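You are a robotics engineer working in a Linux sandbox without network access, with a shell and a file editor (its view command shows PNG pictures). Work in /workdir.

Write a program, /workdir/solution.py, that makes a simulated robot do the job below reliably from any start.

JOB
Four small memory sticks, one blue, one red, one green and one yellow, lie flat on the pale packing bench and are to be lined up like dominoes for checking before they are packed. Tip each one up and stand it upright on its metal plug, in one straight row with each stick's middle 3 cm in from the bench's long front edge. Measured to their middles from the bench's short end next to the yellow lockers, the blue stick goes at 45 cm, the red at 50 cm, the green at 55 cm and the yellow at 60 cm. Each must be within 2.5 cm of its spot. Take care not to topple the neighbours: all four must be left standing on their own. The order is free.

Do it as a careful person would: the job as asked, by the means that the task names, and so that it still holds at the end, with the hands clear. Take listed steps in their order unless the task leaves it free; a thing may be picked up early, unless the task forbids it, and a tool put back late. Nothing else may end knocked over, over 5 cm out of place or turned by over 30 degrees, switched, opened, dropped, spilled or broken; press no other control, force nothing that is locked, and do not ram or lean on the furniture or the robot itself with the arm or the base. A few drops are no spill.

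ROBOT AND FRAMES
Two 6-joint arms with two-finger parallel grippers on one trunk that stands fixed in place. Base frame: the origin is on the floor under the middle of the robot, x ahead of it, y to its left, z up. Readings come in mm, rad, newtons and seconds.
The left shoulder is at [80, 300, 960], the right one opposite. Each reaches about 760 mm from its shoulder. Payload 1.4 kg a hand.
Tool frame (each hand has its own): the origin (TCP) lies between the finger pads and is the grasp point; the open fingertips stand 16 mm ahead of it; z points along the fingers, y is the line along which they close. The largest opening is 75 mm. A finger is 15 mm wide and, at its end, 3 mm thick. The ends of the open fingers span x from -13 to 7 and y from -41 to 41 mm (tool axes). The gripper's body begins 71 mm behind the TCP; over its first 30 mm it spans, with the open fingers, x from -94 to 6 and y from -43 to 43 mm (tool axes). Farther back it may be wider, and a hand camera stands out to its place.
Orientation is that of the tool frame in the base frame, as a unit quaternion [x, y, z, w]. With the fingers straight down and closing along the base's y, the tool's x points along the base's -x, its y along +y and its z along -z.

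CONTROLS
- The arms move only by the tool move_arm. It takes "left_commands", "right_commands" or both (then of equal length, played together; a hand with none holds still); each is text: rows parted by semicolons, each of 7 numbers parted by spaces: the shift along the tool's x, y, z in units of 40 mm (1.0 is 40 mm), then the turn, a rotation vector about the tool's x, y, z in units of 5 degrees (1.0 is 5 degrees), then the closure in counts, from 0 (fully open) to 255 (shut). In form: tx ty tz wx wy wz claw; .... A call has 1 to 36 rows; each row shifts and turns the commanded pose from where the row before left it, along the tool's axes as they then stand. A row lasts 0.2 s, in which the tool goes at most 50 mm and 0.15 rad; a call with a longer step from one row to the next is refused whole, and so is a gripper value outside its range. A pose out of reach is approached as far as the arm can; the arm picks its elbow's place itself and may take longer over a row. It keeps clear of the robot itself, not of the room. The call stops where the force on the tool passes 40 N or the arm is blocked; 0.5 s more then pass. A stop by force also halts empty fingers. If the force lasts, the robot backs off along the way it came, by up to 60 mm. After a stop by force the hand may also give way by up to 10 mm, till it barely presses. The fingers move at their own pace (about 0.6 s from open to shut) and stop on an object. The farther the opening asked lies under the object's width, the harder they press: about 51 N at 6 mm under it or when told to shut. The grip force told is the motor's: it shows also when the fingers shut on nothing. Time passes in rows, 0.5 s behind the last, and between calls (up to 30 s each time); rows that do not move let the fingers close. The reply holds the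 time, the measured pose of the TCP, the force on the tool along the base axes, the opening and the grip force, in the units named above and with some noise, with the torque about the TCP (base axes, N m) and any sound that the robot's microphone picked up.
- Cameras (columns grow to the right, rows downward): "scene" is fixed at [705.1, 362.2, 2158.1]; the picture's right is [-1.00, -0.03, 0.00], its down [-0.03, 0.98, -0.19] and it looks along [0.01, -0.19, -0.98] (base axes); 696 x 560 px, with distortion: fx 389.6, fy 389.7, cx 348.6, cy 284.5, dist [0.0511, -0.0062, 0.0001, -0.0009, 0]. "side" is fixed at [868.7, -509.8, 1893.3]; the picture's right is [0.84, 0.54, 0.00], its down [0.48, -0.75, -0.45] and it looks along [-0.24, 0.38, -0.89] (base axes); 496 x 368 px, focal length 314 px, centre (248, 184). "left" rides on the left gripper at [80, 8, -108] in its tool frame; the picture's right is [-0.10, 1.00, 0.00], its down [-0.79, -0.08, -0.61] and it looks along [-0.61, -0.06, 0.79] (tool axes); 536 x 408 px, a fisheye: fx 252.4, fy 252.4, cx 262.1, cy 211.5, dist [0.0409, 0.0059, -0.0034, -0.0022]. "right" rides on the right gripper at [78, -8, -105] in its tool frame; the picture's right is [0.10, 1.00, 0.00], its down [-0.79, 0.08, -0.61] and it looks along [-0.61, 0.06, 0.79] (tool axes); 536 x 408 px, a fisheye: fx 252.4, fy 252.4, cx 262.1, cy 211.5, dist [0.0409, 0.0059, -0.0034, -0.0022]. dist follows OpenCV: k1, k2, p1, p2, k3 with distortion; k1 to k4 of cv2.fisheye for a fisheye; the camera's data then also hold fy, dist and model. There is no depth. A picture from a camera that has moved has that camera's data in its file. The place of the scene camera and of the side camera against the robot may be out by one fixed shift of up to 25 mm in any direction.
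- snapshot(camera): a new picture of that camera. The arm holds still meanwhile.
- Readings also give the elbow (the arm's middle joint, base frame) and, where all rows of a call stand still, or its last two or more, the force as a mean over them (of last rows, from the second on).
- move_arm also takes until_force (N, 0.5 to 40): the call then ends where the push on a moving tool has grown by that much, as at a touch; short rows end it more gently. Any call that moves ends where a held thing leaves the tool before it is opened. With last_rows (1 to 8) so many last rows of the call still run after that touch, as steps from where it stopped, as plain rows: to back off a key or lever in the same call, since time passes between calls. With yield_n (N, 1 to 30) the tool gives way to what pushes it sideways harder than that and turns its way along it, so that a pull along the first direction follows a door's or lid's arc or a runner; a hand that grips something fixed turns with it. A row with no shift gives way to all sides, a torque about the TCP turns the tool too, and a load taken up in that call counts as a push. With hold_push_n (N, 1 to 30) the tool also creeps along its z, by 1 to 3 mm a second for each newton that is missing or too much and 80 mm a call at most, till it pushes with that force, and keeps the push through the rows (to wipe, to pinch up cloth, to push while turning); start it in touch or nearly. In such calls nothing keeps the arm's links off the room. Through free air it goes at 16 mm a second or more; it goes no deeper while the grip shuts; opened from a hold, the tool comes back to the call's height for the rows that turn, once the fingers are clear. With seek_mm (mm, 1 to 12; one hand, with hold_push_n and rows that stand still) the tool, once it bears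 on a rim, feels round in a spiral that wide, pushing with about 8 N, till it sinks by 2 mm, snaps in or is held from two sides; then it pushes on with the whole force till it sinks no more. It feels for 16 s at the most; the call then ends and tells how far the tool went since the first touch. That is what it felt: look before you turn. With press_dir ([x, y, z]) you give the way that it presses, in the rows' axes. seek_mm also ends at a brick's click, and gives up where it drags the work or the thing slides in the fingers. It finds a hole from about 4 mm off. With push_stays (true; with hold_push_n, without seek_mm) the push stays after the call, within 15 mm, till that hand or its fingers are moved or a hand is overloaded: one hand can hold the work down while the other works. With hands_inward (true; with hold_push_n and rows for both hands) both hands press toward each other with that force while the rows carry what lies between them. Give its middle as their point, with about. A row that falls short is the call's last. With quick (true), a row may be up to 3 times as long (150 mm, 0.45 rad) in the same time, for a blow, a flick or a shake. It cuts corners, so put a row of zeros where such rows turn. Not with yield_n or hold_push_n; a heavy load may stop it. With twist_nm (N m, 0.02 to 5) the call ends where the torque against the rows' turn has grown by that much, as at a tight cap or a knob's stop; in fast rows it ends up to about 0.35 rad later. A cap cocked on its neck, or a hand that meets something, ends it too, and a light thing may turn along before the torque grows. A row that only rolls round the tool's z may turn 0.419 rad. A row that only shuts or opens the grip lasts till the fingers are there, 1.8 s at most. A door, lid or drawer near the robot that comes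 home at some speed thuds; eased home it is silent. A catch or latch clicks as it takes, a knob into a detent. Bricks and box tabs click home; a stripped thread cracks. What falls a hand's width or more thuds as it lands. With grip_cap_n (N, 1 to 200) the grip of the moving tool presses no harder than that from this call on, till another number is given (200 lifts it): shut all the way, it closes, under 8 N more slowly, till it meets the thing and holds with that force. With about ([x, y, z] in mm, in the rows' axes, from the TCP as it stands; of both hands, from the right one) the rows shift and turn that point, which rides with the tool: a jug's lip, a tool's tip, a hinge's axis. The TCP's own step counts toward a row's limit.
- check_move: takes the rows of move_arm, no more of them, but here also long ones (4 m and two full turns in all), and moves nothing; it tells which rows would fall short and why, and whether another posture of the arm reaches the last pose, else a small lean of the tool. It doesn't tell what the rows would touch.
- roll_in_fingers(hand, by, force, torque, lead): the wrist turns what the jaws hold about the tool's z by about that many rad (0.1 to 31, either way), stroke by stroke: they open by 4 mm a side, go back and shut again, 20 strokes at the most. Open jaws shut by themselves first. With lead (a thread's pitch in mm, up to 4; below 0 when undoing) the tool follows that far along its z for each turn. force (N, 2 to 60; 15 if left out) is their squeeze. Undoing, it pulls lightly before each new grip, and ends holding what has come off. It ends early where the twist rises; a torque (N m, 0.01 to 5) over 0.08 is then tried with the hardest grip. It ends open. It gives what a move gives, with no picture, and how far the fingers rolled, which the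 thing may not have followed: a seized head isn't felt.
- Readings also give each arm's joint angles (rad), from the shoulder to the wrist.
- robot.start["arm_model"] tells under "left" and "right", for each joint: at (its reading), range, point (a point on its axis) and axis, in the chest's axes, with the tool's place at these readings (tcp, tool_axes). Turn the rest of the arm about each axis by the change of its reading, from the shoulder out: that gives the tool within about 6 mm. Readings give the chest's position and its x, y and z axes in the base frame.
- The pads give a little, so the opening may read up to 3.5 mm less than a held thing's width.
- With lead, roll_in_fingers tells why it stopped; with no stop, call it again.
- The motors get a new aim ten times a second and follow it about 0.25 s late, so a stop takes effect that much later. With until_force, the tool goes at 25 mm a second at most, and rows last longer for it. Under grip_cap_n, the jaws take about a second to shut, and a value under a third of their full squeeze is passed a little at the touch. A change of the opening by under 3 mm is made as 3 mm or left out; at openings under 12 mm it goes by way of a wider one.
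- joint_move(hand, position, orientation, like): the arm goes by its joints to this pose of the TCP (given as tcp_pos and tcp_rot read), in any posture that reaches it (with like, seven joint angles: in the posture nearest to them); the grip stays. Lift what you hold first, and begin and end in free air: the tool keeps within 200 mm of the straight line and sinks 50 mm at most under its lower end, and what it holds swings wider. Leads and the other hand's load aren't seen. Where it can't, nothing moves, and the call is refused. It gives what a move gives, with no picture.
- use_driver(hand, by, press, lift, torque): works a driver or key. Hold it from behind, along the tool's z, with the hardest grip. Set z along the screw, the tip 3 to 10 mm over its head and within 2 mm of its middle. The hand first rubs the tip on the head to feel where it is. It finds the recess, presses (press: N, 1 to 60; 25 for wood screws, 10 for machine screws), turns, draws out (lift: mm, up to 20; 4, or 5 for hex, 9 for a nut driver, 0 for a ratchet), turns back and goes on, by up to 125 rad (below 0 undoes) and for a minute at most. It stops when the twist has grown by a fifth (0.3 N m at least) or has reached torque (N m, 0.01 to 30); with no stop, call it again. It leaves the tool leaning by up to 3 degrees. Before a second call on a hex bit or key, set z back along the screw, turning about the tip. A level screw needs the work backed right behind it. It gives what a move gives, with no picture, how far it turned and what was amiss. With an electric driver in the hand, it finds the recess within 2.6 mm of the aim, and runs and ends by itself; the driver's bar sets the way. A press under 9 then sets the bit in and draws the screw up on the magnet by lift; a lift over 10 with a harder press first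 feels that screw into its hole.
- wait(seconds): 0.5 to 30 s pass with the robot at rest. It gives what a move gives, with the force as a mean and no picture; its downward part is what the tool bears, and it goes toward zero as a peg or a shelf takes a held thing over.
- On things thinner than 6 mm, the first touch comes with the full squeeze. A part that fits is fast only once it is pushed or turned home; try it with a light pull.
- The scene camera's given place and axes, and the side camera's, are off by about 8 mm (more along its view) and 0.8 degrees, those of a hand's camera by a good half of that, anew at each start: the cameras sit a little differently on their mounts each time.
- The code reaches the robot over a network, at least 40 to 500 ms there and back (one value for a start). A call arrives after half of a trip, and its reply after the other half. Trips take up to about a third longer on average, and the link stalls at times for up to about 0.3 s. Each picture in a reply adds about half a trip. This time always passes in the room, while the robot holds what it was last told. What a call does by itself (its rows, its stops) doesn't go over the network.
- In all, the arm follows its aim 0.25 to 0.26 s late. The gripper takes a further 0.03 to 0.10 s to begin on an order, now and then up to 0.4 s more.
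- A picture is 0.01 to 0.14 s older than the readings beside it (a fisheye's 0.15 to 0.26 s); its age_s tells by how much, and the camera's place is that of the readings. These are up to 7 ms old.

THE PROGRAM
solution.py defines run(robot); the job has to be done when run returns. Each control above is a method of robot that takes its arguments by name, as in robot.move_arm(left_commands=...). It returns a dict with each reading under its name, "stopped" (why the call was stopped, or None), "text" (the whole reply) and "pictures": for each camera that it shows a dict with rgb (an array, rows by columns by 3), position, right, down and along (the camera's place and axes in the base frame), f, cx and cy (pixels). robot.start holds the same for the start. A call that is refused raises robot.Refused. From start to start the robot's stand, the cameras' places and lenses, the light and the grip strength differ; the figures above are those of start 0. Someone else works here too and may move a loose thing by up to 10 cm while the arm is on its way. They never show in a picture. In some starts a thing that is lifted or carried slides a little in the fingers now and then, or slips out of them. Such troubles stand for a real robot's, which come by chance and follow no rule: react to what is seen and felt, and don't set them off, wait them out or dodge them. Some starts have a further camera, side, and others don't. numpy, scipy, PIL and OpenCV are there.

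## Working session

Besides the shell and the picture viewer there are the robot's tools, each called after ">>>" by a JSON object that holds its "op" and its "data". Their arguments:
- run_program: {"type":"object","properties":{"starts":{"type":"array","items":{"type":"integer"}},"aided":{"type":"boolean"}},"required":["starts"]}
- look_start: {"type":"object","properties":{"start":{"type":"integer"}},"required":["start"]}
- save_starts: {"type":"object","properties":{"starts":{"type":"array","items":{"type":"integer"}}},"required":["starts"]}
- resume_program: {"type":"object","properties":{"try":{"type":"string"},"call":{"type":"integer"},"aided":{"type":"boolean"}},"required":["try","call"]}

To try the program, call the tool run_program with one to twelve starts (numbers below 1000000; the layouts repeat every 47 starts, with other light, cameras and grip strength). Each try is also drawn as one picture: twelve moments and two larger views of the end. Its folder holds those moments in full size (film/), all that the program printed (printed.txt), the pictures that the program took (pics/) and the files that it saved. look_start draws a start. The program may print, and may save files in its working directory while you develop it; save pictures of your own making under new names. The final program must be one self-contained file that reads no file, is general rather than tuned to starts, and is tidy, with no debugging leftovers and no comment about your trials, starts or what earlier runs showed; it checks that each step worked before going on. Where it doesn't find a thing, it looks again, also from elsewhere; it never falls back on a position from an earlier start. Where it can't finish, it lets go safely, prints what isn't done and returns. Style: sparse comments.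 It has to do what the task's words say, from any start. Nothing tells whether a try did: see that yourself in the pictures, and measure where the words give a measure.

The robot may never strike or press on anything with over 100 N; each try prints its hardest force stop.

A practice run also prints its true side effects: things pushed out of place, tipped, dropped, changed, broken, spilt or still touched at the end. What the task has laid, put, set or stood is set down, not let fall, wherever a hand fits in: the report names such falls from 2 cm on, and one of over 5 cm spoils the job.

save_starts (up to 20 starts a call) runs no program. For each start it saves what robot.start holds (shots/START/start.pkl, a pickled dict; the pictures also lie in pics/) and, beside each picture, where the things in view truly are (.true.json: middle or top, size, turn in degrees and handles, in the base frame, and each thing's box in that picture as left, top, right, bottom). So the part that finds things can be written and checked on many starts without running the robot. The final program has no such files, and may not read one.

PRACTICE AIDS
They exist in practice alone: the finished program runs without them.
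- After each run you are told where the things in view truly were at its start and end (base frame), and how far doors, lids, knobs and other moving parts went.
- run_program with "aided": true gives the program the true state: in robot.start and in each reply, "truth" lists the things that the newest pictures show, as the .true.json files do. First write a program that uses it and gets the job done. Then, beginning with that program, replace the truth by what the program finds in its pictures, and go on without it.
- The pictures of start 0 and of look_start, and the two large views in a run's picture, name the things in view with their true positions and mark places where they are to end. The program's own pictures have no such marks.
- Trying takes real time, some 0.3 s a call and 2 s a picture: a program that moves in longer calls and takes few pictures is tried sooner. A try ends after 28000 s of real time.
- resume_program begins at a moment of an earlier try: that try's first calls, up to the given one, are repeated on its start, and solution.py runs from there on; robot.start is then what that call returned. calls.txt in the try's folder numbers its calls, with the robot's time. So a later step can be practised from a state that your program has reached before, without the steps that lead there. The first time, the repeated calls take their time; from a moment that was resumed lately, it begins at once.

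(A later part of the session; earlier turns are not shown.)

```bash
cd /workdir/dev; ls -la; wc -l kin.py vis.py est.py arm.py job.py dbg.py; cat job.py
```

```text
total 293604
drwxr-xr-x 2 agent agent      4096 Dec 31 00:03 .
drwxr-xr-x 9 agent agent      4096 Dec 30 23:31 ..
-rw-r--r-- 1 agent agent      6643 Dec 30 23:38 arm.py
-rw-r--r-- 1 agent agent       205 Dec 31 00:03 build.sh
-rw-r--r-- 1 agent agent      2834 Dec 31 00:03 dbg.py
-rw-r--r-- 1 agent agent      5335 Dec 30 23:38 est.py
-rw-r--r-- 1 agent agent     27295 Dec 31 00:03 job.py
-rw-r--r-- 1 agent agent      2859 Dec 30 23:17 kin.py
-rw-r--r-- 1 agent agent      2175 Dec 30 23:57 lib.py
-rw-r--r-- 1 agent agent       587 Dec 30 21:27 mont.py
-rw-r--r-- 1 agent agent    591245 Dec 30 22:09 obs.pkl
-rw-r--r-- 1 agent agent       332 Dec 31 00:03 p1.txt
-rw-r--r-- 1 agent agent       406 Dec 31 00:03 plan_tail.py
-rw-r--r-- 1 agent agent       309 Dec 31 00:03 plans.py
-rw-r--r-- 1 agent agent 299751840 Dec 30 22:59 plug.pkl
-rw-r--r-- 1 agent agent       796 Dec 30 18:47 r1.py
-rw-r--r-- 1 agent agent      1022 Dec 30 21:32 r2.py
-rw-r--r-- 1 agent agent      1319 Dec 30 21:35 r3.py
-rw-r--r-- 1 agent agent       705 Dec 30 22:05 r4.py
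-rw-r--r-- 1 agent agent      2187 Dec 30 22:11 r5.py
-rw-r--r-- 1 agent agent       774 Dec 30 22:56 r6.py
-rw-r--r-- 1 agent agent     26458 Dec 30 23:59 rows.pkl
-rw-r--r-- 1 agent agent       453 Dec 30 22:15 show.py
-rw-r--r-- 1 agent agent      1052 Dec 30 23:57 show2.py
-rw-r--r-- 1 agent agent       869 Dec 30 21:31 t1.py
-rw-r--r-- 1 agent agent      2393 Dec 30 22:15 t10.py
-rw-r--r-- 1 agent agent      1192 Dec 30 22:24 t11.py
-rw-r--r-- 1 agent agent       887 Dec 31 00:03 t12.py
-rw-r--r-- 1 agent agent      1197 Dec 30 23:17 t13.py
-rw-r--r-- 1 agent agent      2073 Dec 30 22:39 t14.py
-rw-r--r-- 1 agent agent       921 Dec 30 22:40 t15.py
-rw-r--r-- 1 agent agent       989 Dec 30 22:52 t16.py
-rw-r--r-- 1 agent agent      1090 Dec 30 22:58 t17.py
-rw-r--r-- 1 agent agent       480 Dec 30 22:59 t18.py
-rw-r--r-- 1 agent agent       221 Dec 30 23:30 t19.py
-rw-r--r-- 1 agent agent       869 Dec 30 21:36 t2.py
-rw-r--r-- 1 agent agent      1530 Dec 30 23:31 t20.py
-rw-r--r-- 1 agent agent      1096 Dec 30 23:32 t21.py
-rw-r--r-- 1 agent agent       530 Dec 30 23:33 t22.py
-rw-r--r-- 1 agent agent       908 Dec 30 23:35 t23.py
-rw-r--r-- 1 agent agent       788 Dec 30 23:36 t24.py
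-rw-r--r-- 1 agent agent      1754 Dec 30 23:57 t25.py
-rw-r--r-- 1 agent agent      2274 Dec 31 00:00 t26.py
-rw-r--r-- 1 agent agent      1191 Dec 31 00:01 t27.py
-rw-r--r-- 1 agent agent      1120 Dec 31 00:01 t28.py
-rw-r--r-- 1 agent agent       845 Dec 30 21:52 t3.py
-rw-r--r-- 1 agent agent       866 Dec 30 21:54 t4.py
-rw-r--r-- 1 agent agent      2050 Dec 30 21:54 t5.py
-rw-r--r-- 1 agent agent      1358 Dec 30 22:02 t6.py
-rw-r--r-- 1 agent agent      2055 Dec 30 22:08 t7.py
-rw-r--r-- 1 agent agent      1560 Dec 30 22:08 t8.py
-rw-r--r-- 1 agent agent      1436 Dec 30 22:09 t9.py
-rw-r--r-- 1 agent agent     22016 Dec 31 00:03 vis.py
-rw-r--r-- 1 agent agent      1032 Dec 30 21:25 x1.py
-rw-r--r-- 1 agent agent      2528 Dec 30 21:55 x2.py
-rw-r--r-- 1 agent agent      1516 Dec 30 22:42 x3.py
-rw-r--r-- 1 agent agent      1811 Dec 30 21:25 x_base.py
   75 kin.py
  416 vis.py
   98 est.py
  157 arm.py
  551 job.py
   60 dbg.py
 1357 total


SPOTS = {"yellow": 600.0, "green": 550.0, "red": 500.0, "blue": 450.0}
INSET = 30.0
TOLERANCE = 15.0
MEETING_PLACES = (60, 290, 38), (60, 330, 38), (60, 310, 55), (50, 360, 42), (65, 260, 42)
PATIENCE = 40
FOOT = BODY[0] / 2 + PLUG[0]
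LENGTH = BODY[0] + PLUG[0]


def hand_balls(pose, opening, held=None):
    """Middles and radii of balls that stand for fingers, gripper, wrist, camera and a held stick."""
    balls = [[x, side * (opening / 2 + out * (3 + back / 4)), 16 - back, 0]
             for back in (0, 7, 14, 22, 32, 44, 58, 72, 87) for x in np.linspace(7, -1 - back, 2 + back // 10)
             for side in (-1, 1) for out in (0, 1)]
    balls += [[x, y, z, 8] for x in np.linspace(-86, -2, 6) for y in (-35, -12, 12, 35) for z in (-79, -93)]
    balls += [[-44, 0, z, r] for z, r in ((-115, 38), (-140, 40), (-166, 50), (-200, 50))]
    balls += [[x, 0, -108, r] for x, r in ((20, 12), (40, 12), (60, 12), (80, 20))]
    if held is not None:
        balls += [[*corner, 0] for corner in held[0] + STICK_CORNERS @ held[1].T]
    balls = np.array(balls, float)
    return pose[0] + balls[:, :3] @ pose[1].T, balls[:, 3]


def over(x, y, z, heading, pitch):
    return np.array([x, y, z], float), tool_axes(heading, pitch)


def flat_grip(side, pitch):
    """The tool in a lying stick's axes, coming from the plug's side (0) or so many quarter turns further round."""
    tip = [(13, 0), (PLUG[0] / 2, 3), (-8, 0), (PLUG[0] / 2, -3)][side]
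    R = tool_axes(180 + 90 * side, pitch)
    return np.array([*tip, -3.5]) - R @ FINGERTIP, R


def face_grip():
    """The tool in a stick's axes when it takes the stick by its broad faces, from the side of the tail."""
    z = np.array([np.cos(np.radians(50)), np.sin(np.radians(50)), 0])
    R = np.column_stack([np.cross([0, 0, -1], z), [0, 0, -1], z])
    return np.array([-1, 5, 0]) - R @ FINGERTIP, R


def snapped(axes, onto):
    """These axes, turned just so far that one of them runs along onto."""
    way = axes[:, np.abs(onto @ axes).argmax()]
    return rot(np.cross(way, onto * np.sign(way @ onto))) @ axes


def squared(held):
    """The held pose once the pads have centred the stick and turned it flat against them."""
    middle, axes = held[0] + held[1][:, 0] * PLUG[0] / 2, snapped(held[1], np.array([0, 1, 0]))
    return middle * [1, 0, 1] - axes[:, 0] * PLUG[0] / 2, axes


def in_work_area(point):
    return -10 < point[0] < 300 and -10 < point[1] < 740


def yaw_of(stick):
    return np.degrees(np.arctan2(stick[1][1, 0], stick[1][0, 0])) % 360


class Job:
    def __init__(self, robot):
        self.robot = robot
        self.left, self.right = Arm(robot, "left"), Arm(robot, "right")
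        self.bench_known = False
        self.sticks, self.last_seen = {}, {}
        self.failed_meeting = None

    # Seeing

    def look(self, arm, doubt=20):
        view = arm.snapshot()
        view.calibration = arm.calibration
        arm.calibration.use_room(view)
        if self.bench_known:
            before = view.pos  #D
            view.rims = [arm.calibration.use_rim(view, k, -doubt, doubt, least=40 if doubt <= 20 else 110) for k in (0, 1)]
            note(f"  look {arm.name} rims", view.rims, "moved", view.pos - before)  #D
        keep(view)  #D
        return view

    def spot_resting(self, view, colours):
        """Note the sticks that rest on the bench in this view; they also tell the bench's height."""
        found = {}
        for colour in colours:
            for rest in (FLAT, ON_EDGE, UPRIGHT) if self.bench_known else (FLAT,):
                fits = resting_sticks(view, colour, rest, self.bench_known, self.sticks.get(colour))
                fits = [fit for fit in fits if fit["centre"][1] < view.pos[1] + 350 and (not self.bench_known or in_work_area(fit["centre"]))]
                if fits:
                    fit = max(fits, key=lambda fit: fit["share"] - 5 * fit["badness"])
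                    doubt = 0.5 + 1.5 * np.sqrt(rest[2] @ fit["cov"][:3, :3] @ rest[2])
                    found[colour] = within(view.pose, (fit["centre"], fit["axes"])), rest_height(rest), doubt
                    keep_fit(view, fit)  #D
                    break
        for colour, (local, height, doubt) in found.items():
            view.calibration.use_point(view, colour, local[0], UP, height, doubt)
        for colour, (local, _, _) in found.items():
            (centre, axes), known = ride(view.pose, local), self.sticks.get(colour)
            if known is None or np.linalg.norm(local[0]) < 200 or np.linalg.norm(centre - known[0]) > 20:
                self.sticks[colour] = centre, snapped(axes, UP)
            note(f"  {colour} rests", np.abs(axes[2]).argmax(), centre, "yaw %.1f" % yaw_of((centre, axes)))  #D
        return found

    def spot_near(self, view, colour, expected, *doubts, **search):
        fit = find_near(view, colour, expected, *doubts, **search)
        note(f"  {colour} near:", fit and (expected[1].T @ (fit["centre"] - expected[0]), np.degrees(rotvec(expected[1].T @ fit["axes"])), fit["count"], round(float(fit["share"]), 2)), [f and round(float(f["share"]), 2) for f in view.tried])  #D
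        keep_fit(view, fit or dict(centre=expected[0], axes=expected[1]), (colour, expected, doubts, search))  #D
        return fit and (fit["centre"], fit["axes"])

    # Moving

    def clearance(self, pose, opening, ignore=None, held=None):
        """Least gap from a hand in this pose, and what it holds, to the bench and the sticks on it."""
        at, radius = hand_balls(pose, opening, held)
        outside = [at * [-1, -1, 1]]
        outside += [np.abs((at - centre) @ axes - [PLUG[0] / 2, 0, 0]) - [LENGTH / 2, *BODY[1:] / 2]
                    for colour, (centre, axes) in self.sticks.items() if colour != ignore]
        outside = np.array(outside)
        return (np.linalg.norm(np.maximum(outside, 0), axis=2) + np.minimum(outside.max(2), 0) - radius).min()

    def hands_apart(self, arm, pose):
        other = self.other(arm)
        (a, ra), (b, rb) = hand_balls(pose, arm.span, arm.held), hand_balls(other.pose, other.span, other.held)
        return (cdist(a, b) - ra[:, None] - rb).min()

    def route(self, arm, goal, close=None):
        """Go to the goal by the lowest way that keeps clear."""
        def gap(pose):
            return min(self.clearance(pose, arm.span, held=arm.held), self.hands_apart(arm, pose) - 5)

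        start = arm.pose
        needed = min(15, gap(start) - 2, max(gap(goal) - 2, 1))
        ways = [[goal], [(start[0], goal[1]), goal], [(goal[0], start[1]), goal]]
        ways += [[raised(start, lift), raised(goal, lift), goal] for lift in (15, 35, 70, 120)]
        for way in ways:
            if all(gap(pose) >= needed for a, b in zip([start] + way, way) for pose in between(a, b, 15)) and arm.reaches(*way, room=0):
                note(f"  travel {arm.name} way", [way is w for w in ways].index(True), "needed %.0f" % needed)  #D
                return arm.go(*way, close=close)
        raise Trouble(f"the {arm.name} hand has no clear way")

    def travel(self, arm, goal, close=None):
        """The same, after an idle hand has made room."""
        other = self.other(arm)
        needed = min(35, self.hands_apart(arm, arm.pose) - 2)
        if not other.colour and any(self.hands_apart(arm, pose) < needed for pose in between(arm.pose, goal, 15)):
            if other is self.left:
                self.route(other, other.nearest(over(-30, max(arm.pose[0][1], goal[0][1]) + 190, 120, -20, 40)))
            else:
                self.route(other, other.nearest(over(10, min(arm.pose[0][1], goal[0][1]) - 190, 120, 20, 50)))
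        self.route(arm, goal, close)

    def hover(self, arm, *place):
        goal = arm.nearest(over(*place))
        if np.linalg.norm(goal[0] - arm.pose[0]) > 8 or angle_between(goal[1], arm.pose[1]) > 0.05:
            self.travel(arm, goal)

    def touch_down(self, arm):
        """Lower what the hand holds in small steps until the bench stops it."""
        start, heights = arm.pose, [arm.pose[0][2]]
        for depth in range(2, 30, 2):
            arm.go(raised(start, -depth))
            heights.append(arm.pose[0][2])
            note("   down", ride(arm.pose, arm.held)[0], "behind %.1f" % (heights[-1] - heights[0] + depth), arm.state.force)  #D
            if len(heights) > 3 and heights[-1] - (heights[0] - depth) > 4.5 and heights[-3] - heights[-1] < 1.3:
                arm.go(raised(arm.pose, -1))
                return
        raise Trouble(f"the {arm.colour} stick did not meet the bench")

    def close_on(self, arm, colour, stick, size):
        held = squared(within(arm.pose, stick))
        width = arm.grip(0)
        note("  width", width, "held", held[0])  #D
        if abs(width + 1.2 - size) > 3:
            raise Trouble(f"the {arm.name} hand's grip on the {colour} stick failed")
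        arm.colour, arm.held = colour, held
        self.sticks.pop(colour, None)

    def let_go(self, arm, opening, back):
        arm.grip(opening)
        arm.colour = arm.held = None
        arm.go(backed(arm.pose, back), step=10)

    # The steps

    def find_bench(self):
        """Find the bench's corner beside the sticks with the right hand's camera, and confirm it from nearer by."""
        arm, home = self.right, self.right.state.p
        for aside, pitch in ((60, 55), (200, 55), (-80, 55), (130, 45), (0, 45), (300, 50)):
            arm.calibration, self.bench_known, self.sticks = Calibration(), False, {}
            arm.go((home + [30, aside, 0], tool_axes(0, pitch)))
            view = self.look(arm)
            arm.calibration.use_fingertips(view)
            if len(self.spot_resting(view, SPOTS)) < 2:
                continue
            nearest = np.min([centre for centre, _ in self.sticks.values()], 0)
            if not all(arm.calibration.use_rim(view, k, nearest[k] - 250, nearest[k] - 15) for k in (0, 1)):
                continue
            self.bench_known, self.sticks = True, {}
            self.spot_resting(view, SPOTS)
            arm.go(arm.nearest(over(30, 170, 95, 10, 55)))
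            view = self.look(arm)
            arm.calibration.use_fingertips(view)
            if self.spot_resting(view, SPOTS) and all(view.rims):
                return
        raise Lost("the bench's corner and the sticks were not found")

    def survey(self):
        """Find the bench and the sticks, and learn how each arm's readings are off."""
        for arm in (self.right, self.left):
            p, R = arm.pose
            arm.go((p + 100 * UP, R), (p + 185 * UP, tool_axes(0, 60)))
        self.find_bench()
        self.right.go(self.right.nearest(over(-20, 80, 110, 0, 55)))
        arm, rims_seen = self.left, 0
        arm.calibration.start_from(self.right.calibration)
        for place in ((0, 560, 160, 0, 55), (10, 350, 130, -55, 45), (30, 520, 70, 0, 42), (-20, 480, 110, -20, 55), (0, 620, 110, 10, 50)):
            self.hover(arm, *place)
            view = self.look(arm, doubt=80 if rims_seen < 2 else 20)
            arm.calibration.use_fingertips(view)
            if place[1] < 400:
                known = dict(self.sticks)
                self.spot_resting(view, SPOTS)
                self.sticks.update(known)
            rims_seen += view.rims[0]
            if rims_seen == 3:
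                return
        raise Lost("the left hand's camera does not find the bench's front edge")

    def search(self, colour):
        """Look for a lying stick, first where it was last seen."""
        places = [(self.right, over(x, y, 110, heading, 55)) for x, y, heading in ((20, 230, 10), (20, 80, 0), (20, 370, 30), (110, 150, 10))]
        places += [(self.left, over(x, y, 120, heading, 55)) for x, y, heading in ((20, 480, -10), (20, 630, 0), (40, 380, -45), (110, 560, 0))]
< truncated lines 302-313 >
...g stick from this side that is in reach and clear of the other sticks."""
        for pitch in (58, 54, 50, 46, 42):
            grip = flat_grip(side, pitch)
            pose = raised(ride(stick, grip), BODY[2] / 2 - stick[0][2])
            if (min(self.clearance(p, WIDEST if side % 2 else 42, colour) for p in (raised(pose, 2), backed(pose, 25), backed(pose, 50))) > 2
                    and arm.reaches(pose, backed(pose, 50))):
                return grip
        return None

    def pick(self, arm, colour, side):
        """Take a stick that lies flat; False if it no longer lies as it did."""
        stick = self.sticks[colour]
        grip = self.grip_for(arm, stick, side, colour)
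        arm.opening = WIDEST if side % 2 else 42
        self.travel(arm, backed(ride(stick, grip), 50))
        for height in (14, 0, 0, 0, None):
            view, before = self.look(arm), stick
            if not self.spot_resting(view, [colour]):
                self.last_seen[colour] = self.sticks.pop(colour)[0]
                arm.go(raised(arm.pose, 30))
                return False
            stick = self.sticks[colour]
            if np.linalg.norm(stick[0] - before[0]) > (20 if height == 14 else 9) or angle_between(stick[1], before[1]) > 0.2:
                self.spot_resting(view, [other for other in self.unplaced() if other != colour])
                arm.go(raised(arm.pose, 30))
                return False
            off = ride(stick, grip)[0] - arm.pose[0]
            note("  grasp off", off @ stick[1])  #D
            if height is None or np.linalg.norm(off[:2]) < 3 and abs(off[2]) < 1.8:
                break
            arm.go(raised(ride(stick, grip), height), close=2, step=10)
        self.close_on(arm, colour, stick, LENGTH if side % 2 else BODY[1])
        arm.go(raised(arm.pose, 22), step=10)
        return True

    def tip_flat(self, colour):
        """Push a stick that lies on a narrow side over onto its face."""
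        centre, axes = self.sticks[colour]
        level = np.array([*centre[:2], BODY[1] - 1]), np.column_stack([axes[:, 0], np.cross(UP, axes[:, 0]), UP])
        for arm, side, pitch, way in itertools.product((self.right, self.left), (0, 2), (55, 45), (30, -30)):
            astride, push = ride(level, flat_grip(side, pitch)), way * axes[:, 2]
            pushed = astride[0] + push, astride[1]
            poses = raised(astride, 30), astride, pushed, raised(pushed, 30)
            if (centre + push)[0] > 20 and arm.reaches(*poses) and min(self.clearance(pose, 42, colour) for pose in poses) > 3:
                arm.opening = 42
                self.travel(arm, poses[0], close=2)
                self.last_seen[colour] = self.sticks.pop(colour)[0] + push / 2
                return arm.go(*poses[1:], step=8)
        raise Lost(f"the {colour} stick lies out of reach")

    def free_places(self, colour):
        places = [np.array([x, y, BODY[2] / 2]) for y in (330, 280, 380, 230, 180, 130) for x in (75, 100)]
        return [p for p in places if all(np.linalg.norm((p - centre)[:2]) > 60 for c, (centre, _) in self.sticks.items() if c != colour)]

    def lay_better(self, colour):
        """Lay a stick down again, nearer to how the right hand can take it from the plug's side."""
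        stick = self.sticks[colour]
        grips = [(arm, side, self.grip_for(arm, stick, side, colour)) for arm in (self.right, self.left) for side in (0, 2, 1, 3)]
        plans = ((arm, side, (place, yawed(np.radians(215 + turn))), grip)
                 for turn in sorted(range(-180, 180, 15), key=abs) for place in self.free_places(colour) for arm, side, grip in grips if grip)
        for arm, side, target, grip in plans:
            if self.clearance(raised(ride(target, grip), 2), WIDEST, colour) > 1.5 and arm.reaches(ride(target, grip), backed(ride(target, grip), 40)):
                break
        else:
            raise Lost(f"the {colour} stick lies out of reach")
        note("  relay", arm.name, side, target[0], yaw_of(target))  #D
        if self.pick(arm, colour, side):
            self.travel(arm, holder(raised(target, 18), arm.held))
            self.put_down(arm)

    def put_down(self, arm):
        """Set what the hand holds on the bench below it."""
        colour = arm.colour
        arm.go(raised(arm.pose, 7 - self.clearance(arm.pose, arm.span, held=arm.held)), step=8)
        self.touch_down(arm)
        self.last_seen[colour] = ride(arm.pose, arm.held)[0]
        self.sticks[colour] = ride(arm.pose, arm.held)
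        self.let_go(arm, min(WIDEST, arm.state.width + 22), 40)
        del self.sticks[colour]

    def check_hold(self):
        """See how the stick sits in the left hand now, and how far it has slid."""
        arm, before = self.left, self.left.held
        view = self.look(arm)
        seen = self.spot_near(view, arm.colour, ride(arm.pose, arm.held), 6, (0.01, 0.01, 0.01))
        if arm.state.width < 4:
            raise Trouble(f"the {arm.colour} stick has left the left hand")
        if seen:
            arm.held = squared(within(arm.pose, (seen[0], ride(arm.pose, before)[1])))
        note("  held", within(ride(arm.pose, arm.held), arm.pose)[0], "width", arm.state.width)  #D
        return np.linalg.norm(arm.held[0] - before[0])

    def meeting_pose(self):
        """A low pose for the stick in which both hands reach it with room to spare."""
        def ease(stick):
            giver, taker = holder(stick, self.right.held), ride(stick, face_grip())
            gap = min(self.clearance(giver, 40, held=self.right.held), self.clearance(taker, 31), self.clearance(backed(taker, 45), 31))
            if gap < 8:
                return gap - 100
            return min(gap, 60 * min(self.right.reading_for(giver)[1], self.left.reading_for(taker)[1]), 20) - stick[0][2] / 5

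        choices = [(np.array([x, y, z]), yawed(np.pi + np.radians(heading)) @ rot([0, np.radians(dip), 0]) @ rot([np.radians(roll), 0, 0]))
                   for (x, y, z), heading, dip, roll in itertools.product(MEETING_PLACES, (45, 55, 65), (4, 16, 28), (-8, -18))
                   if y != self.failed_meeting]
        best = max(choices, key=ease)
        note("  meeting", best[0], best[1][:, 0], "ease %.1f" % ease(best))  #D
        if ease(best) < -best[0][2] / 5:
            raise Trouble("the hands cannot meet")
        return best

    def reach_for(self, colour, stick):
        """Bring the left hand's open fingers round a stick's broad faces; gives the last view and the stick's pose."""
        arm = self.left
        arm.opening = 31
        self.travel(arm, backed(ride(stick, face_grip()), 50))
        for back in (22, 0, 0, 0, None):
            view = self.look(arm)
            if back == 22:
                stick = self.spot_near(view, colour, stick, 8, (0.01, 0.3, 0.01), turns=(0, -0.2, 0.2, -0.4, 0.4))
            else:
                stick = self.spot_near(view, colour, stick, 4, (0.01, 0.05, 0.01))
            if not stick:
                raise Trouble(f"the left hand does not see the {colour} stick")
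            off = within(arm.pose, ride(stick, face_grip()))[0]
            note("  grasp off", off)  #D
            if back is None or abs(off[1]) < 2 and np.linalg.norm(off) < 3.2:
                return view, stick
            arm.go(backed(ride(stick, face_grip()), back), close=2, step=10)

    def hand_over(self):
        giver, taker, colour = self.right, self.left, self.right.colour
        meeting = self.meeting_pose()
        self.failed_meeting = meeting[0][1]
        self.travel(giver, holder(meeting, giver.held), close=3)
        self.look(giver)
        offered = ride(giver.pose, giver.held)
        mishap(self, "meeting", giver)  #D
        view, stick = self.reach_for(colour, offered)
        local = within(view.pose, stick)
        taker.calibration.use_point(view, "other hand", local[0], np.eye(3), offered[0], 2.5)
        self.close_on(taker, colour, ride(view.pose, local), BODY[2])
        self.failed_meeting = None
        self.let_go(giver, 42, 55)

    def take_standing(self, colour):
        centre, axes = self.sticks[colour]
        stick = centre, axes @ rot([np.pi * (axes[0, 1] < 0), 0, 0])
        if not self.left.reaches(ride(stick, face_grip())):
            raise Lost(f"the {colour} stick stands out of reach")
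        self.close_on(self.left, colour, self.reach_for(colour, stick)[1], BODY[2])
        self.left.go(raised(self.left.pose, 16), step=10)

    def stand_up(self):
        arm, colour = self.left, self.left.colour

        def standing(height, inset=INSET):
            return holder((np.array([inset, SPOTS[colour], FOOT + height]), UPRIGHT), arm.held)

        def upright(slide, sideways, inwards):
            slid = self.check_hold()
            self.check_lean()
            stick = ride(arm.pose, arm.held)
            tilt = np.abs(np.degrees(rotvec(stick[1] @ UPRIGHT.T)))
            note("  tilt", np.degrees(rotvec(stick[1] @ UPRIGHT.T)), "at", stick[0] - FOOT * UP)  #D
            return slid < slide and tilt[0] < sideways and tilt[1] < inwards

        self.check_hold()
        mishap(self, "taken", arm)  #D
        self.hover(self.right, -40, 200, 105, 50, 35)
        self.travel(arm, standing(16, INSET + 15))
        self.check_hold()
        mishap(self, "row", arm)  #D
        for _ in range(6):
            arm.go(standing(8), close=1.5, step=8)
            if not upright(2, 1.5, 3):
                continue
            self.touch_down(arm)
            if upright(3, 2.5, 6):
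                break
            arm.go(raised(arm.pose, 10), step=8)
        else:
            raise Trouble(f"the {colour} stick could not be brought upright")
        mishap(self, "release", arm)  #D
        self.sticks[colour] = ride(arm.pose, arm.held)
        self.let_go(arm, 32, 60)
        if not self.check_standing(self.look(arm), colour):
            raise Trouble(f"the {colour} stick did not stay standing")
        self.hover(self.right, 20, 200, 100, 20, 55)
        self.hover(arm, -30, 450, 120, -35, 35)

    def check_lean(self):
        """The left camera sees the held stick edge-on; the right one tells how it leans between the pads."""
        arm = self.left
        stick = ride(arm.pose, arm.held)
        for x, gap, z, heading, pitch in ((-60, 115, 105, 50, 35), (-90, 140, 85, 45, 25)):
            self.hover(self.right, x, SPOTS[arm.colour] - gap, z, heading, pitch)
            seen = self.spot_near(self.look(self.right), arm.colour, stick, 4, (0.01, 0.01, 0.2), turns=(0, -0.25, 0.25, -0.5, 0.5))
            if seen:
                arm.held = arm.held[0], arm.held[1] @ yawed(rotvec(stick[1].T @ seen[1])[2])
                return

    def check_standing(self, view, colour):
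        centre = self.sticks.pop(colour)[0]
        self.last_seen[colour] = centre
        seen = self.spot_near(view, colour, (np.array([*centre[:2], FOOT]), UPRIGHT), 10, (0.1, 0.02, 0.02))
        if not seen or abs(seen[0][2] - FOOT) > 10:
            return False
        local = within(view.pose, seen)
        view.calibration.use_point(view, colour, local[0], UP, FOOT, 1.0)
        self.sticks[colour] = ride(view.pose, local)
        note(f"  {colour} stands", self.sticks[colour][0] - FOOT * UP)  #D
        return True

    def check_row(self):
        standing = [colour for colour in SPOTS if self.placed(colour)]
        if standing:
            self.hover(self.right, 0, 200, 120, 20, 55)
            self.hover(self.left, -50, 525, 110, 0, 45)
            view = self.look(self.left)
            for colour in standing:
                self.check_standing(view, colour)

    def placed(self, colour):
        centre, axes = self.sticks.get(colour, (None, FLAT))
        return axes[2, 0] < -0.9 and np.linalg.norm(centre[:2] - [INSET, SPOTS[colour]]) < TOLERANCE

    def unplaced(self):
        return [colour for colour in SPOTS if not self.placed(colour)]

    def bring(self, colour):
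        """Do the next step towards this stick's standing on its spot."""
        left, right = self.left, self.right
        if left.colour and abs(left.held[1][1, 2]) > 0.7:
            self.stand_up()
        elif right.colour and right.held[1][2, 0] < -0.2:
            self.hand_over()
        elif left.colour or right.colour:
            self.put_down(left if left.colour else right)
        elif colour not in self.sticks:
            self.search(colour)
        elif abs(self.sticks[colour][1][2, 0]) > 0.7:
            self.take_standing(colour)
        elif abs(self.sticks[colour][1][2, 1]) > 0.7:
            self.tip_flat(colour)
        elif self.grip_for(right, self.sticks[colour], 0, colour):
            self.pick(right, colour, 0)
        else:
            self.lay_better(colour)

    def regroup(self):
        """After a mishap, find out what the hands still hold and free the empty ones."""
        reply = self.robot.wait(seconds=1.0)
        for arm in (self.left, self.right):
            arm.read(reply)
            if arm.colour and arm.state.width < 4:
                self.last_seen[arm.colour] = ride(arm.pose, arm.held)[0]
                arm.colour = arm.held = None
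        if self.left.colour and self.right.colour:
            self.let_go(self.right, 42, 55)
        for arm in (self.left, self.right):
            if not arm.colour:
                arm.grip(max(32, arm.opening))
                arm.go(backed(arm.pose, 50), step=12)
        if not self.left.colour and not self.right.colour:
            self.check_row()

    def work(self):
        """Go on step by step; a stick that has cost too much effort is set down and left."""
        effort, shaken, checked = dict.fromkeys([*SPOTS, None], 0), False, False
        while True:
            todo = [colour for colour in self.unplaced() if effort[colour] < PATIENCE]
            arm = self.left if self.left.colour else self.right
            colour = arm.colour or next(iter(todo), None)
            note("==", colour, todo)  #D
            effort[colour] += 1
            if colour is None and checked or effort[colour] > 2 * PATIENCE:
                return
            try:
                if shaken:
                    shaken = False
                    self.regroup()
                elif colour in todo:
                    checked = False
                    self.bring(colour)
                elif colour:
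                    self.put_down(arm)
                else:
                    self.check_row()
                    checked = True
            except Trouble as trouble:
                print(trouble)
                note("TROUBLE", trouble)  #D
                shaken = True
                effort[colour] += 15 if isinstance(trouble, Lost) else 3


def run(robot):
    job = Job(robot)
    try:
        job.survey()
        job.work()
    except Trouble as trouble:
        print(trouble)
    for colour in job.unplaced():
        print(f"Not done: the {colour} stick does not stand on its spot.")
```

```bash
cd /workdir/dev; cat kin.py arm.py; cat dbg.py; cat plans.py; cat p1.txt; cat build.sh
```

```text
import itertools
from types import SimpleNamespace

import cv2
import numpy as np
from scipy import ndimage
from scipy.spatial.distance import cdist
from scipy.spatial.transform import Rotation as Rot

JOINTS = [0, 1, 3, 4, 5, 6]
WIDEST = 75.0


def unit(v):
    return v / np.linalg.norm(v)


def rot(v):
    return cv2.Rodrigues(np.asarray(v, float))[0]


def rotvec(R):
    return Rot.from_matrix(R).as_rotvec()


def tool_axes(heading, pitch):
    """The tool pointing this way, so many degrees below level, with its camera underneath."""
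    a, p = np.radians([heading, pitch])
    z = np.array([np.cos(p) * np.cos(a), np.cos(p) * np.sin(a), -np.sin(p)])
    y = np.array([-np.sin(a), np.cos(a), 0.0])
    return np.column_stack([np.cross(y, z), y, z])


class Chain:
    """An arm's kinematics, as its readings tell them."""

    def __init__(self, start, hand):
        model, chest = start["arm_model"][hand], np.array(start["chest position"])
        self.at = np.array(model["at"])[JOINTS]
        self.low, self.high = (np.array(model["range"])[JOINTS] + [0.02, -0.02]).T
        self.low[2] = 0.25  # the elbow stays bent
        self.points = np.array(model["point"])[JOINTS] + chest
        self.axes = [unit(axis) for axis in np.array(model["axis"], float)[JOINTS]]
        self.tcp = np.array(model["tcp"]) + chest
        self.R = Rot.from_matrix(np.array(model["tool_axes"]).T).as_matrix()

    def state(self, q):
        R, t, points, axes = np.eye(3), np.zeros(3), [], []
        for axis, point, angle in zip(self.axes, self.points, q - self.at):
            points.append(R @ point + t)
            axes.append(R @ axis)
            R = R @ rot(axis * angle)
            t = points[-1] - R @ point
        return SimpleNamespace(q=q, p=R @ self.tcp + t, R=R @ self.R, joint_points=np.array(points), joint_axes=np.array(axes))

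    def solve(self, p, R, q):
        """The joints nearest to this pose, starting from q, and how far they miss it."""
        best = q, np.inf
        for _ in range(40):
            state = self.state(q)
            error = np.r_[p - state.p, 200 * rotvec(R @ state.R.T)]
            best = min(best, (q, np.linalg.norm(error)), key=lambda result: result[1])
            if best[1] < 0.05:
                break
            slopes = np.vstack([np.cross(state.joint_axes, state.p - state.joint_points).T, 200 * state.joint_axes.T])
            for _ in range(2):
                step = np.linalg.solve(slopes.T @ slopes + 30 * np.eye(6), slopes.T @ error)
                slopes[:, (q <= self.low) & (step < 0) | (q >= self.high) & (step > 0)] = 0
            if np.abs(step).max() < 1e-5:
                break
            q = np.clip(q + step * min(1, 0.4 / np.abs(step).max()), self.low, self.high)
        return best

    def room(self, q):
        return np.minimum(q - self.low, self.high - q).min()


class Trouble(Exception):
    """A step went wrong, but may be tried again."""


class Lost(Trouble):
    """Something cannot be found or reached."""


def between(a, b, step=28.0, turn=0.1):
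    """Poses from a to b, starting and ending gently."""
    shift, spin = b[0] - a[0], rotvec(b[1] @ a[1].T)
    count = max(3, int(np.ceil(np.pi / 2 * max(np.linalg.norm(shift) / step, np.linalg.norm(spin) / turn))))
    return [(a[0] + s * shift, rot(s * spin) @ a[1]) for s in (1 - np.cos(np.pi * np.arange(1, count + 1) / count)) / 2]


def angle_between(a, b):
    return np.linalg.norm(rotvec(a @ b.T))


def ride(pose, local):
    return pose[0] + pose[1] @ local[0], pose[1] @ local[1]


def within(pose, thing):
    return pose[1].T @ (thing[0] - pose[0]), pose[1].T @ thing[1]


def holder(thing, local):
    R = thing[1] @ local[1].T
    return thing[0] - R @ local[0], R


def backed(pose, by):
    return pose[0] - by * pose[1][:, 2], pose[1]


def raised(pose, by):
    return pose[0] + by * UP, pose[1]


DRAG = np.array([3, 12, 6, 5, 5, 4]) * 1e-3


class Arm:
    """One arm, driven by true poses of its tool."""

    def __init__(self, robot, name):
        self.robot, self.name, self.calibration = robot, name, Calibration()
        self.chain = Chain(robot.start, name)
        self.read(robot.start)
        self.aim = self.state.p, self.state.R
        self.drag = np.array([-DRAG, DRAG])
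        self.opening, self.mount = WIDEST, None
        self.colour = self.held = None

    def read(self, reply):
        p, R = np.array(reply[self.name + "_tcp_pos"], float), Rot.from_quat(reply[self.name + "_tcp_rot"]).as_matrix()
        self.state = self.chain.state(self.chain.solve(p, R, np.array(reply[self.name + "_joint angles"])[JOINTS])[0])
        self.state.p, self.state.R, self.state.width = p, R, reply[self.name + "_gripper_width"]
        self.state.name = self.name  #D
        self.state.force = np.array(reply[self.name + "_force"])  #D

    @property
    def pose(self):
        return self.calibration.tool(self.state)

    @property
    def span(self):
        return max(self.state.width, self.opening)

    def reading_for(self, pose):
        """The reading that goes with this true pose, and the room left to the joints' limits (below 0: out of reach)."""
        q, reading = self.chain.at, (pose[0] - self.calibration.x[12:], pose[1])
        for _ in range(3):
            q, miss = self.chain.solve(*reading, q)
            if miss > 60:
                break
            state = self.chain.state(q)
            p, R = self.calibration.tool(state)
            reading = pose[0] + state.p - p, state.R @ R.T @ pose[1]
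        return reading, self.chain.room(q) if miss < 1 else -miss / 100

    def reaches(self, *poses, room=0.08):
        return all(self.reading_for(pose)[1] >= room for pose in poses)

    def nearest(self, pose):
        """This pose, drawn in towards the shoulder as far as its reach asks."""
        inward = unit((self.chain.points[0] + self.calibration.x[12:] - pose[0]) * [1, 1, 0])
        return next(filter(self.reaches, ((pose[0] + by * inward, pose[1]) for by in range(0, 200, 15))), pose)

    def send(self, aims):
        rows = []
        for p, R in aims:
            parts = int(1 + max(np.linalg.norm(p - self.aim[0]) / 45, angle_between(R, self.aim[1]) / 0.14))
            shift, spin = (p - self.aim[0]) / parts, rotvec(self.aim[1].T @ R) / parts
            for _ in range(parts):
                rows.append(np.r_[self.aim[1].T @ shift / 40, np.degrees(spin) / 5])
                self.aim = self.aim[0] + shift, self.aim[1] @ rot(spin)
        claw = round(255 * (1 - self.opening / WIDEST))
        for first in range(0, len(rows), 36):
            text = ";".join(" ".join(f"{v:.5f}" for v in row) + f" {claw}" for row in rows[first:first + 36])
            reply = self.robot.move_arm(**{self.name + "_commands": text})
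            self.read(reply)
            if reply["stopped"] or "out of reach" in reply["text"]:
                self.aim = self.state.p, self.state.R
                raise Trouble(f"the {self.name} arm was held up ({reply['stopped'] or 'out of reach'})")

    def follow(self, readings, step):
        """Pass through these readings, with each joint's aim as far ahead as friction holds it back."""
        start = q = self.state.q
        lead, aims = self.drag.mean(0), []
        for a, b in zip([(self.state.p, self.state.R)] + readings, readings):
            for reading in between(a, b, step):
                last, (q, miss) = q, self.chain.solve(*reading, q)
                if miss > 10:
                    raise Trouble(f"the {self.name} arm cannot reach there")
                lead = np.clip(lead + (q - last) * DRAG / 0.003, *self.drag)
                aims.append(self.chain.state(q + lead))
        self.send([(aim.p, aim.R) for aim in aims])
        if np.abs(q - start).max() > 0.15:
            self.drag += 0.15 * np.clip(q - self.state.q, -0.008, 0.008) * (self.drag == lead)
            self.drag = np.clip(self.drag, [-2 * DRAG, 0.2 * DRAG], [-0.2 * DRAG, 2 * DRAG])

    def go(self, *poses, close=None, step=28.0):
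        """Pass through these true poses; with close, try a few times more to meet the last within so many mm."""
        readings = [self.reading_for(pose)[0] for pose in poses]
        goal = readings[-1]
        self.follow(readings, step)
        _ = -1  #D
        for _ in range(3 if close else 0):
            if np.linalg.norm(goal[0] - self.state.p) < close and angle_between(goal[1], self.state.R) < close / 150:
                break
            self.follow([goal], step)
        note(f"   {self.name} go", self.pose[0], "miss", self.state.p - goal[0], np.degrees(rotvec(self.state.R @ goal[1].T)), "tries", _)  #D

    def grip(self, opening):
        self.opening = opening
        self.send([self.aim] * 2)
        return self.state.width

    def snapshot(self):
        """A picture taken while the arm stands still."""
        usual = self.mount
        for attempt in range(5):
            if attempt or self.mount is None:
                self.read(self.robot.wait(seconds=1.5 if self.mount is None else 0.5))
            view = View(self.robot.snapshot(camera=self.name)["pictures"][self.name])
            mount = within((self.state.p, self.state.R), (view.pos, view.axes))
            if usual is None or np.linalg.norm(mount[0] - usual[0]) < 0.7:
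                break
            note("   moving", mount[0] - usual[0])  #D
            usual = mount if attempt else usual
        self.mount = mount
        view.state, view.mount = self.state, mount
        return view


import pickle, traceback, copy
np.set_printoptions(precision=1, suppress=True, linewidth=200)
CALLS, VIEWS, FITS = [], [], []
OUT = open('notes.txt', 'w', buffering=1)
def note(*a):
    print(len(CALLS), *a, file=OUT)
def keep(view):
    view.call = len(CALLS)
    VIEWS.append(dict(call=len(CALLS), state=dict(vars(view.state)), mount=view.mount, pos=view.pos, axes=view.axes, x=view.calibration.x.copy()))
def keep_fit(view, fit, args=None):
    FITS.append(dict(call=view.call, pos=view.pos, cam=view.axes, centre=fit["centre"], axes=fit["axes"], args=args))
class Spy:
    def __init__(self, robot):
        self.robot, self.start, self.Refused = robot, robot.start, robot.Refused
    def __getattr__(self, name):
        def call(**kw):
            r = getattr(self.robot, name)(**kw)
            CALLS.append((name, kw, {k: ({c: {a: b for a, b in p.items() if a != "rgb"} for c, p in v.items()} if k == "pictures" else v) for k, v in r.items()}))
            if r.get("stopped"): print(len(CALLS), "STOPPED", r["stopped"]); note("STOPPED", r["stopped"])
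            for line in r["text"].split("\n"):
                if any(w in line for w in ("sound", "heard", "thud", "left the", "slip")): print(len(CALLS), "TEXT", line); note("TEXT", line)
            return r
        return call
JOB = []
_init = Job.__init__
def _new(self, robot):
    JOB.append(self); _init(self, robot)
Job.__init__ = _new
_run = run
def run(robot):
    try:
        PLAN.update(PLANS.get(round(float(np.sum(robot.start["pictures"]["scene"]["position"])), 1), {}))
        _run(Spy(robot))
    except Exception:
        print(traceback.format_exc()[-420:]); note(traceback.format_exc())
    for a in (JOB[0].right, JOB[0].left):
        c = a.calibration
        note("calib", np.degrees(c.x[:6]), c.x[6:9], c.x[12:], "res", np.percentile(np.abs(np.concatenate([[0]] + [f[2][:, -1] - f[2][:, :-1] @ c.x for f in c.facts])), [50, 80, 95, 100]), "drag", a.drag.ravel() * 1e3)
    pickle.dump(dict(calls=CALLS, views=VIEWS, fits=FITS, start={k: v for k, v in robot.start.items() if k != "pictures"}), open("log.pkl", "wb"))

import os
PLAN = {}
def mishap(job, where, arm):
    key = (where, arm.colour)
    if key in PLAN:
        how = PLAN.pop(key)
        print("practice drop:", key, how); note("PRACTICE", key, how)
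        if where == "release":
            stick = ride(arm.pose, arm.held)
            foot = stick[0] - FOOT * UP
            R = rot(np.radians(how))
            arm.go((foot + 2 * UP + R @ (arm.pose[0] - foot), R @ arm.pose[1]), step=8)
            return
        if how is not None:
            stick = ride(arm.pose, arm.held)
            arm.go(holder((stick[0] + how[:3], rot(np.radians(how[3:])) @ stick[1]), arm.held))
        arm.grip(45); arm.go(backed(arm.pose, 0)); arm.grip(0)
        raise Trouble("practice drop")
import pickle,sys,numpy as np
P=eval(open(sys.argv[1]).read()) if len(sys.argv)>1 else {}
out={}
for n,p in P.items():
    s=pickle.load(open(f'/workdir/shots/{n}/start.pkl','rb'))
    out[round(float(np.sum(s['pictures']['scene']['position'])),1)]=p
open('plan_tail.py','w').write('PLANS = '+repr(out)+'\n')
{16:{("meeting","yellow"):None,("row","red"):None},
 17:{("taken","green"):None,("row","blue"):None},
 18:{("release","green"):(-9,0,0)},
 19:{("release","red"):(0,16,0),("taken","yellow"):None},
 20:{("meeting","green"):(0,0,0,0,0,-60),("release","blue"):(9,0,0)},
 21:{("row","yellow"):(20,0,0,0,30,0),("meeting","blue"):None},
}
cd /workdir/dev; cat kin.py vis.py est.py arm.py job.py dbg.py plan_tail.py > ../solution.py; python -m pyflakes ../solution.py 2>/dev/null; python -c "import ast;ast.parse(open('../solution.py').read())"
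```

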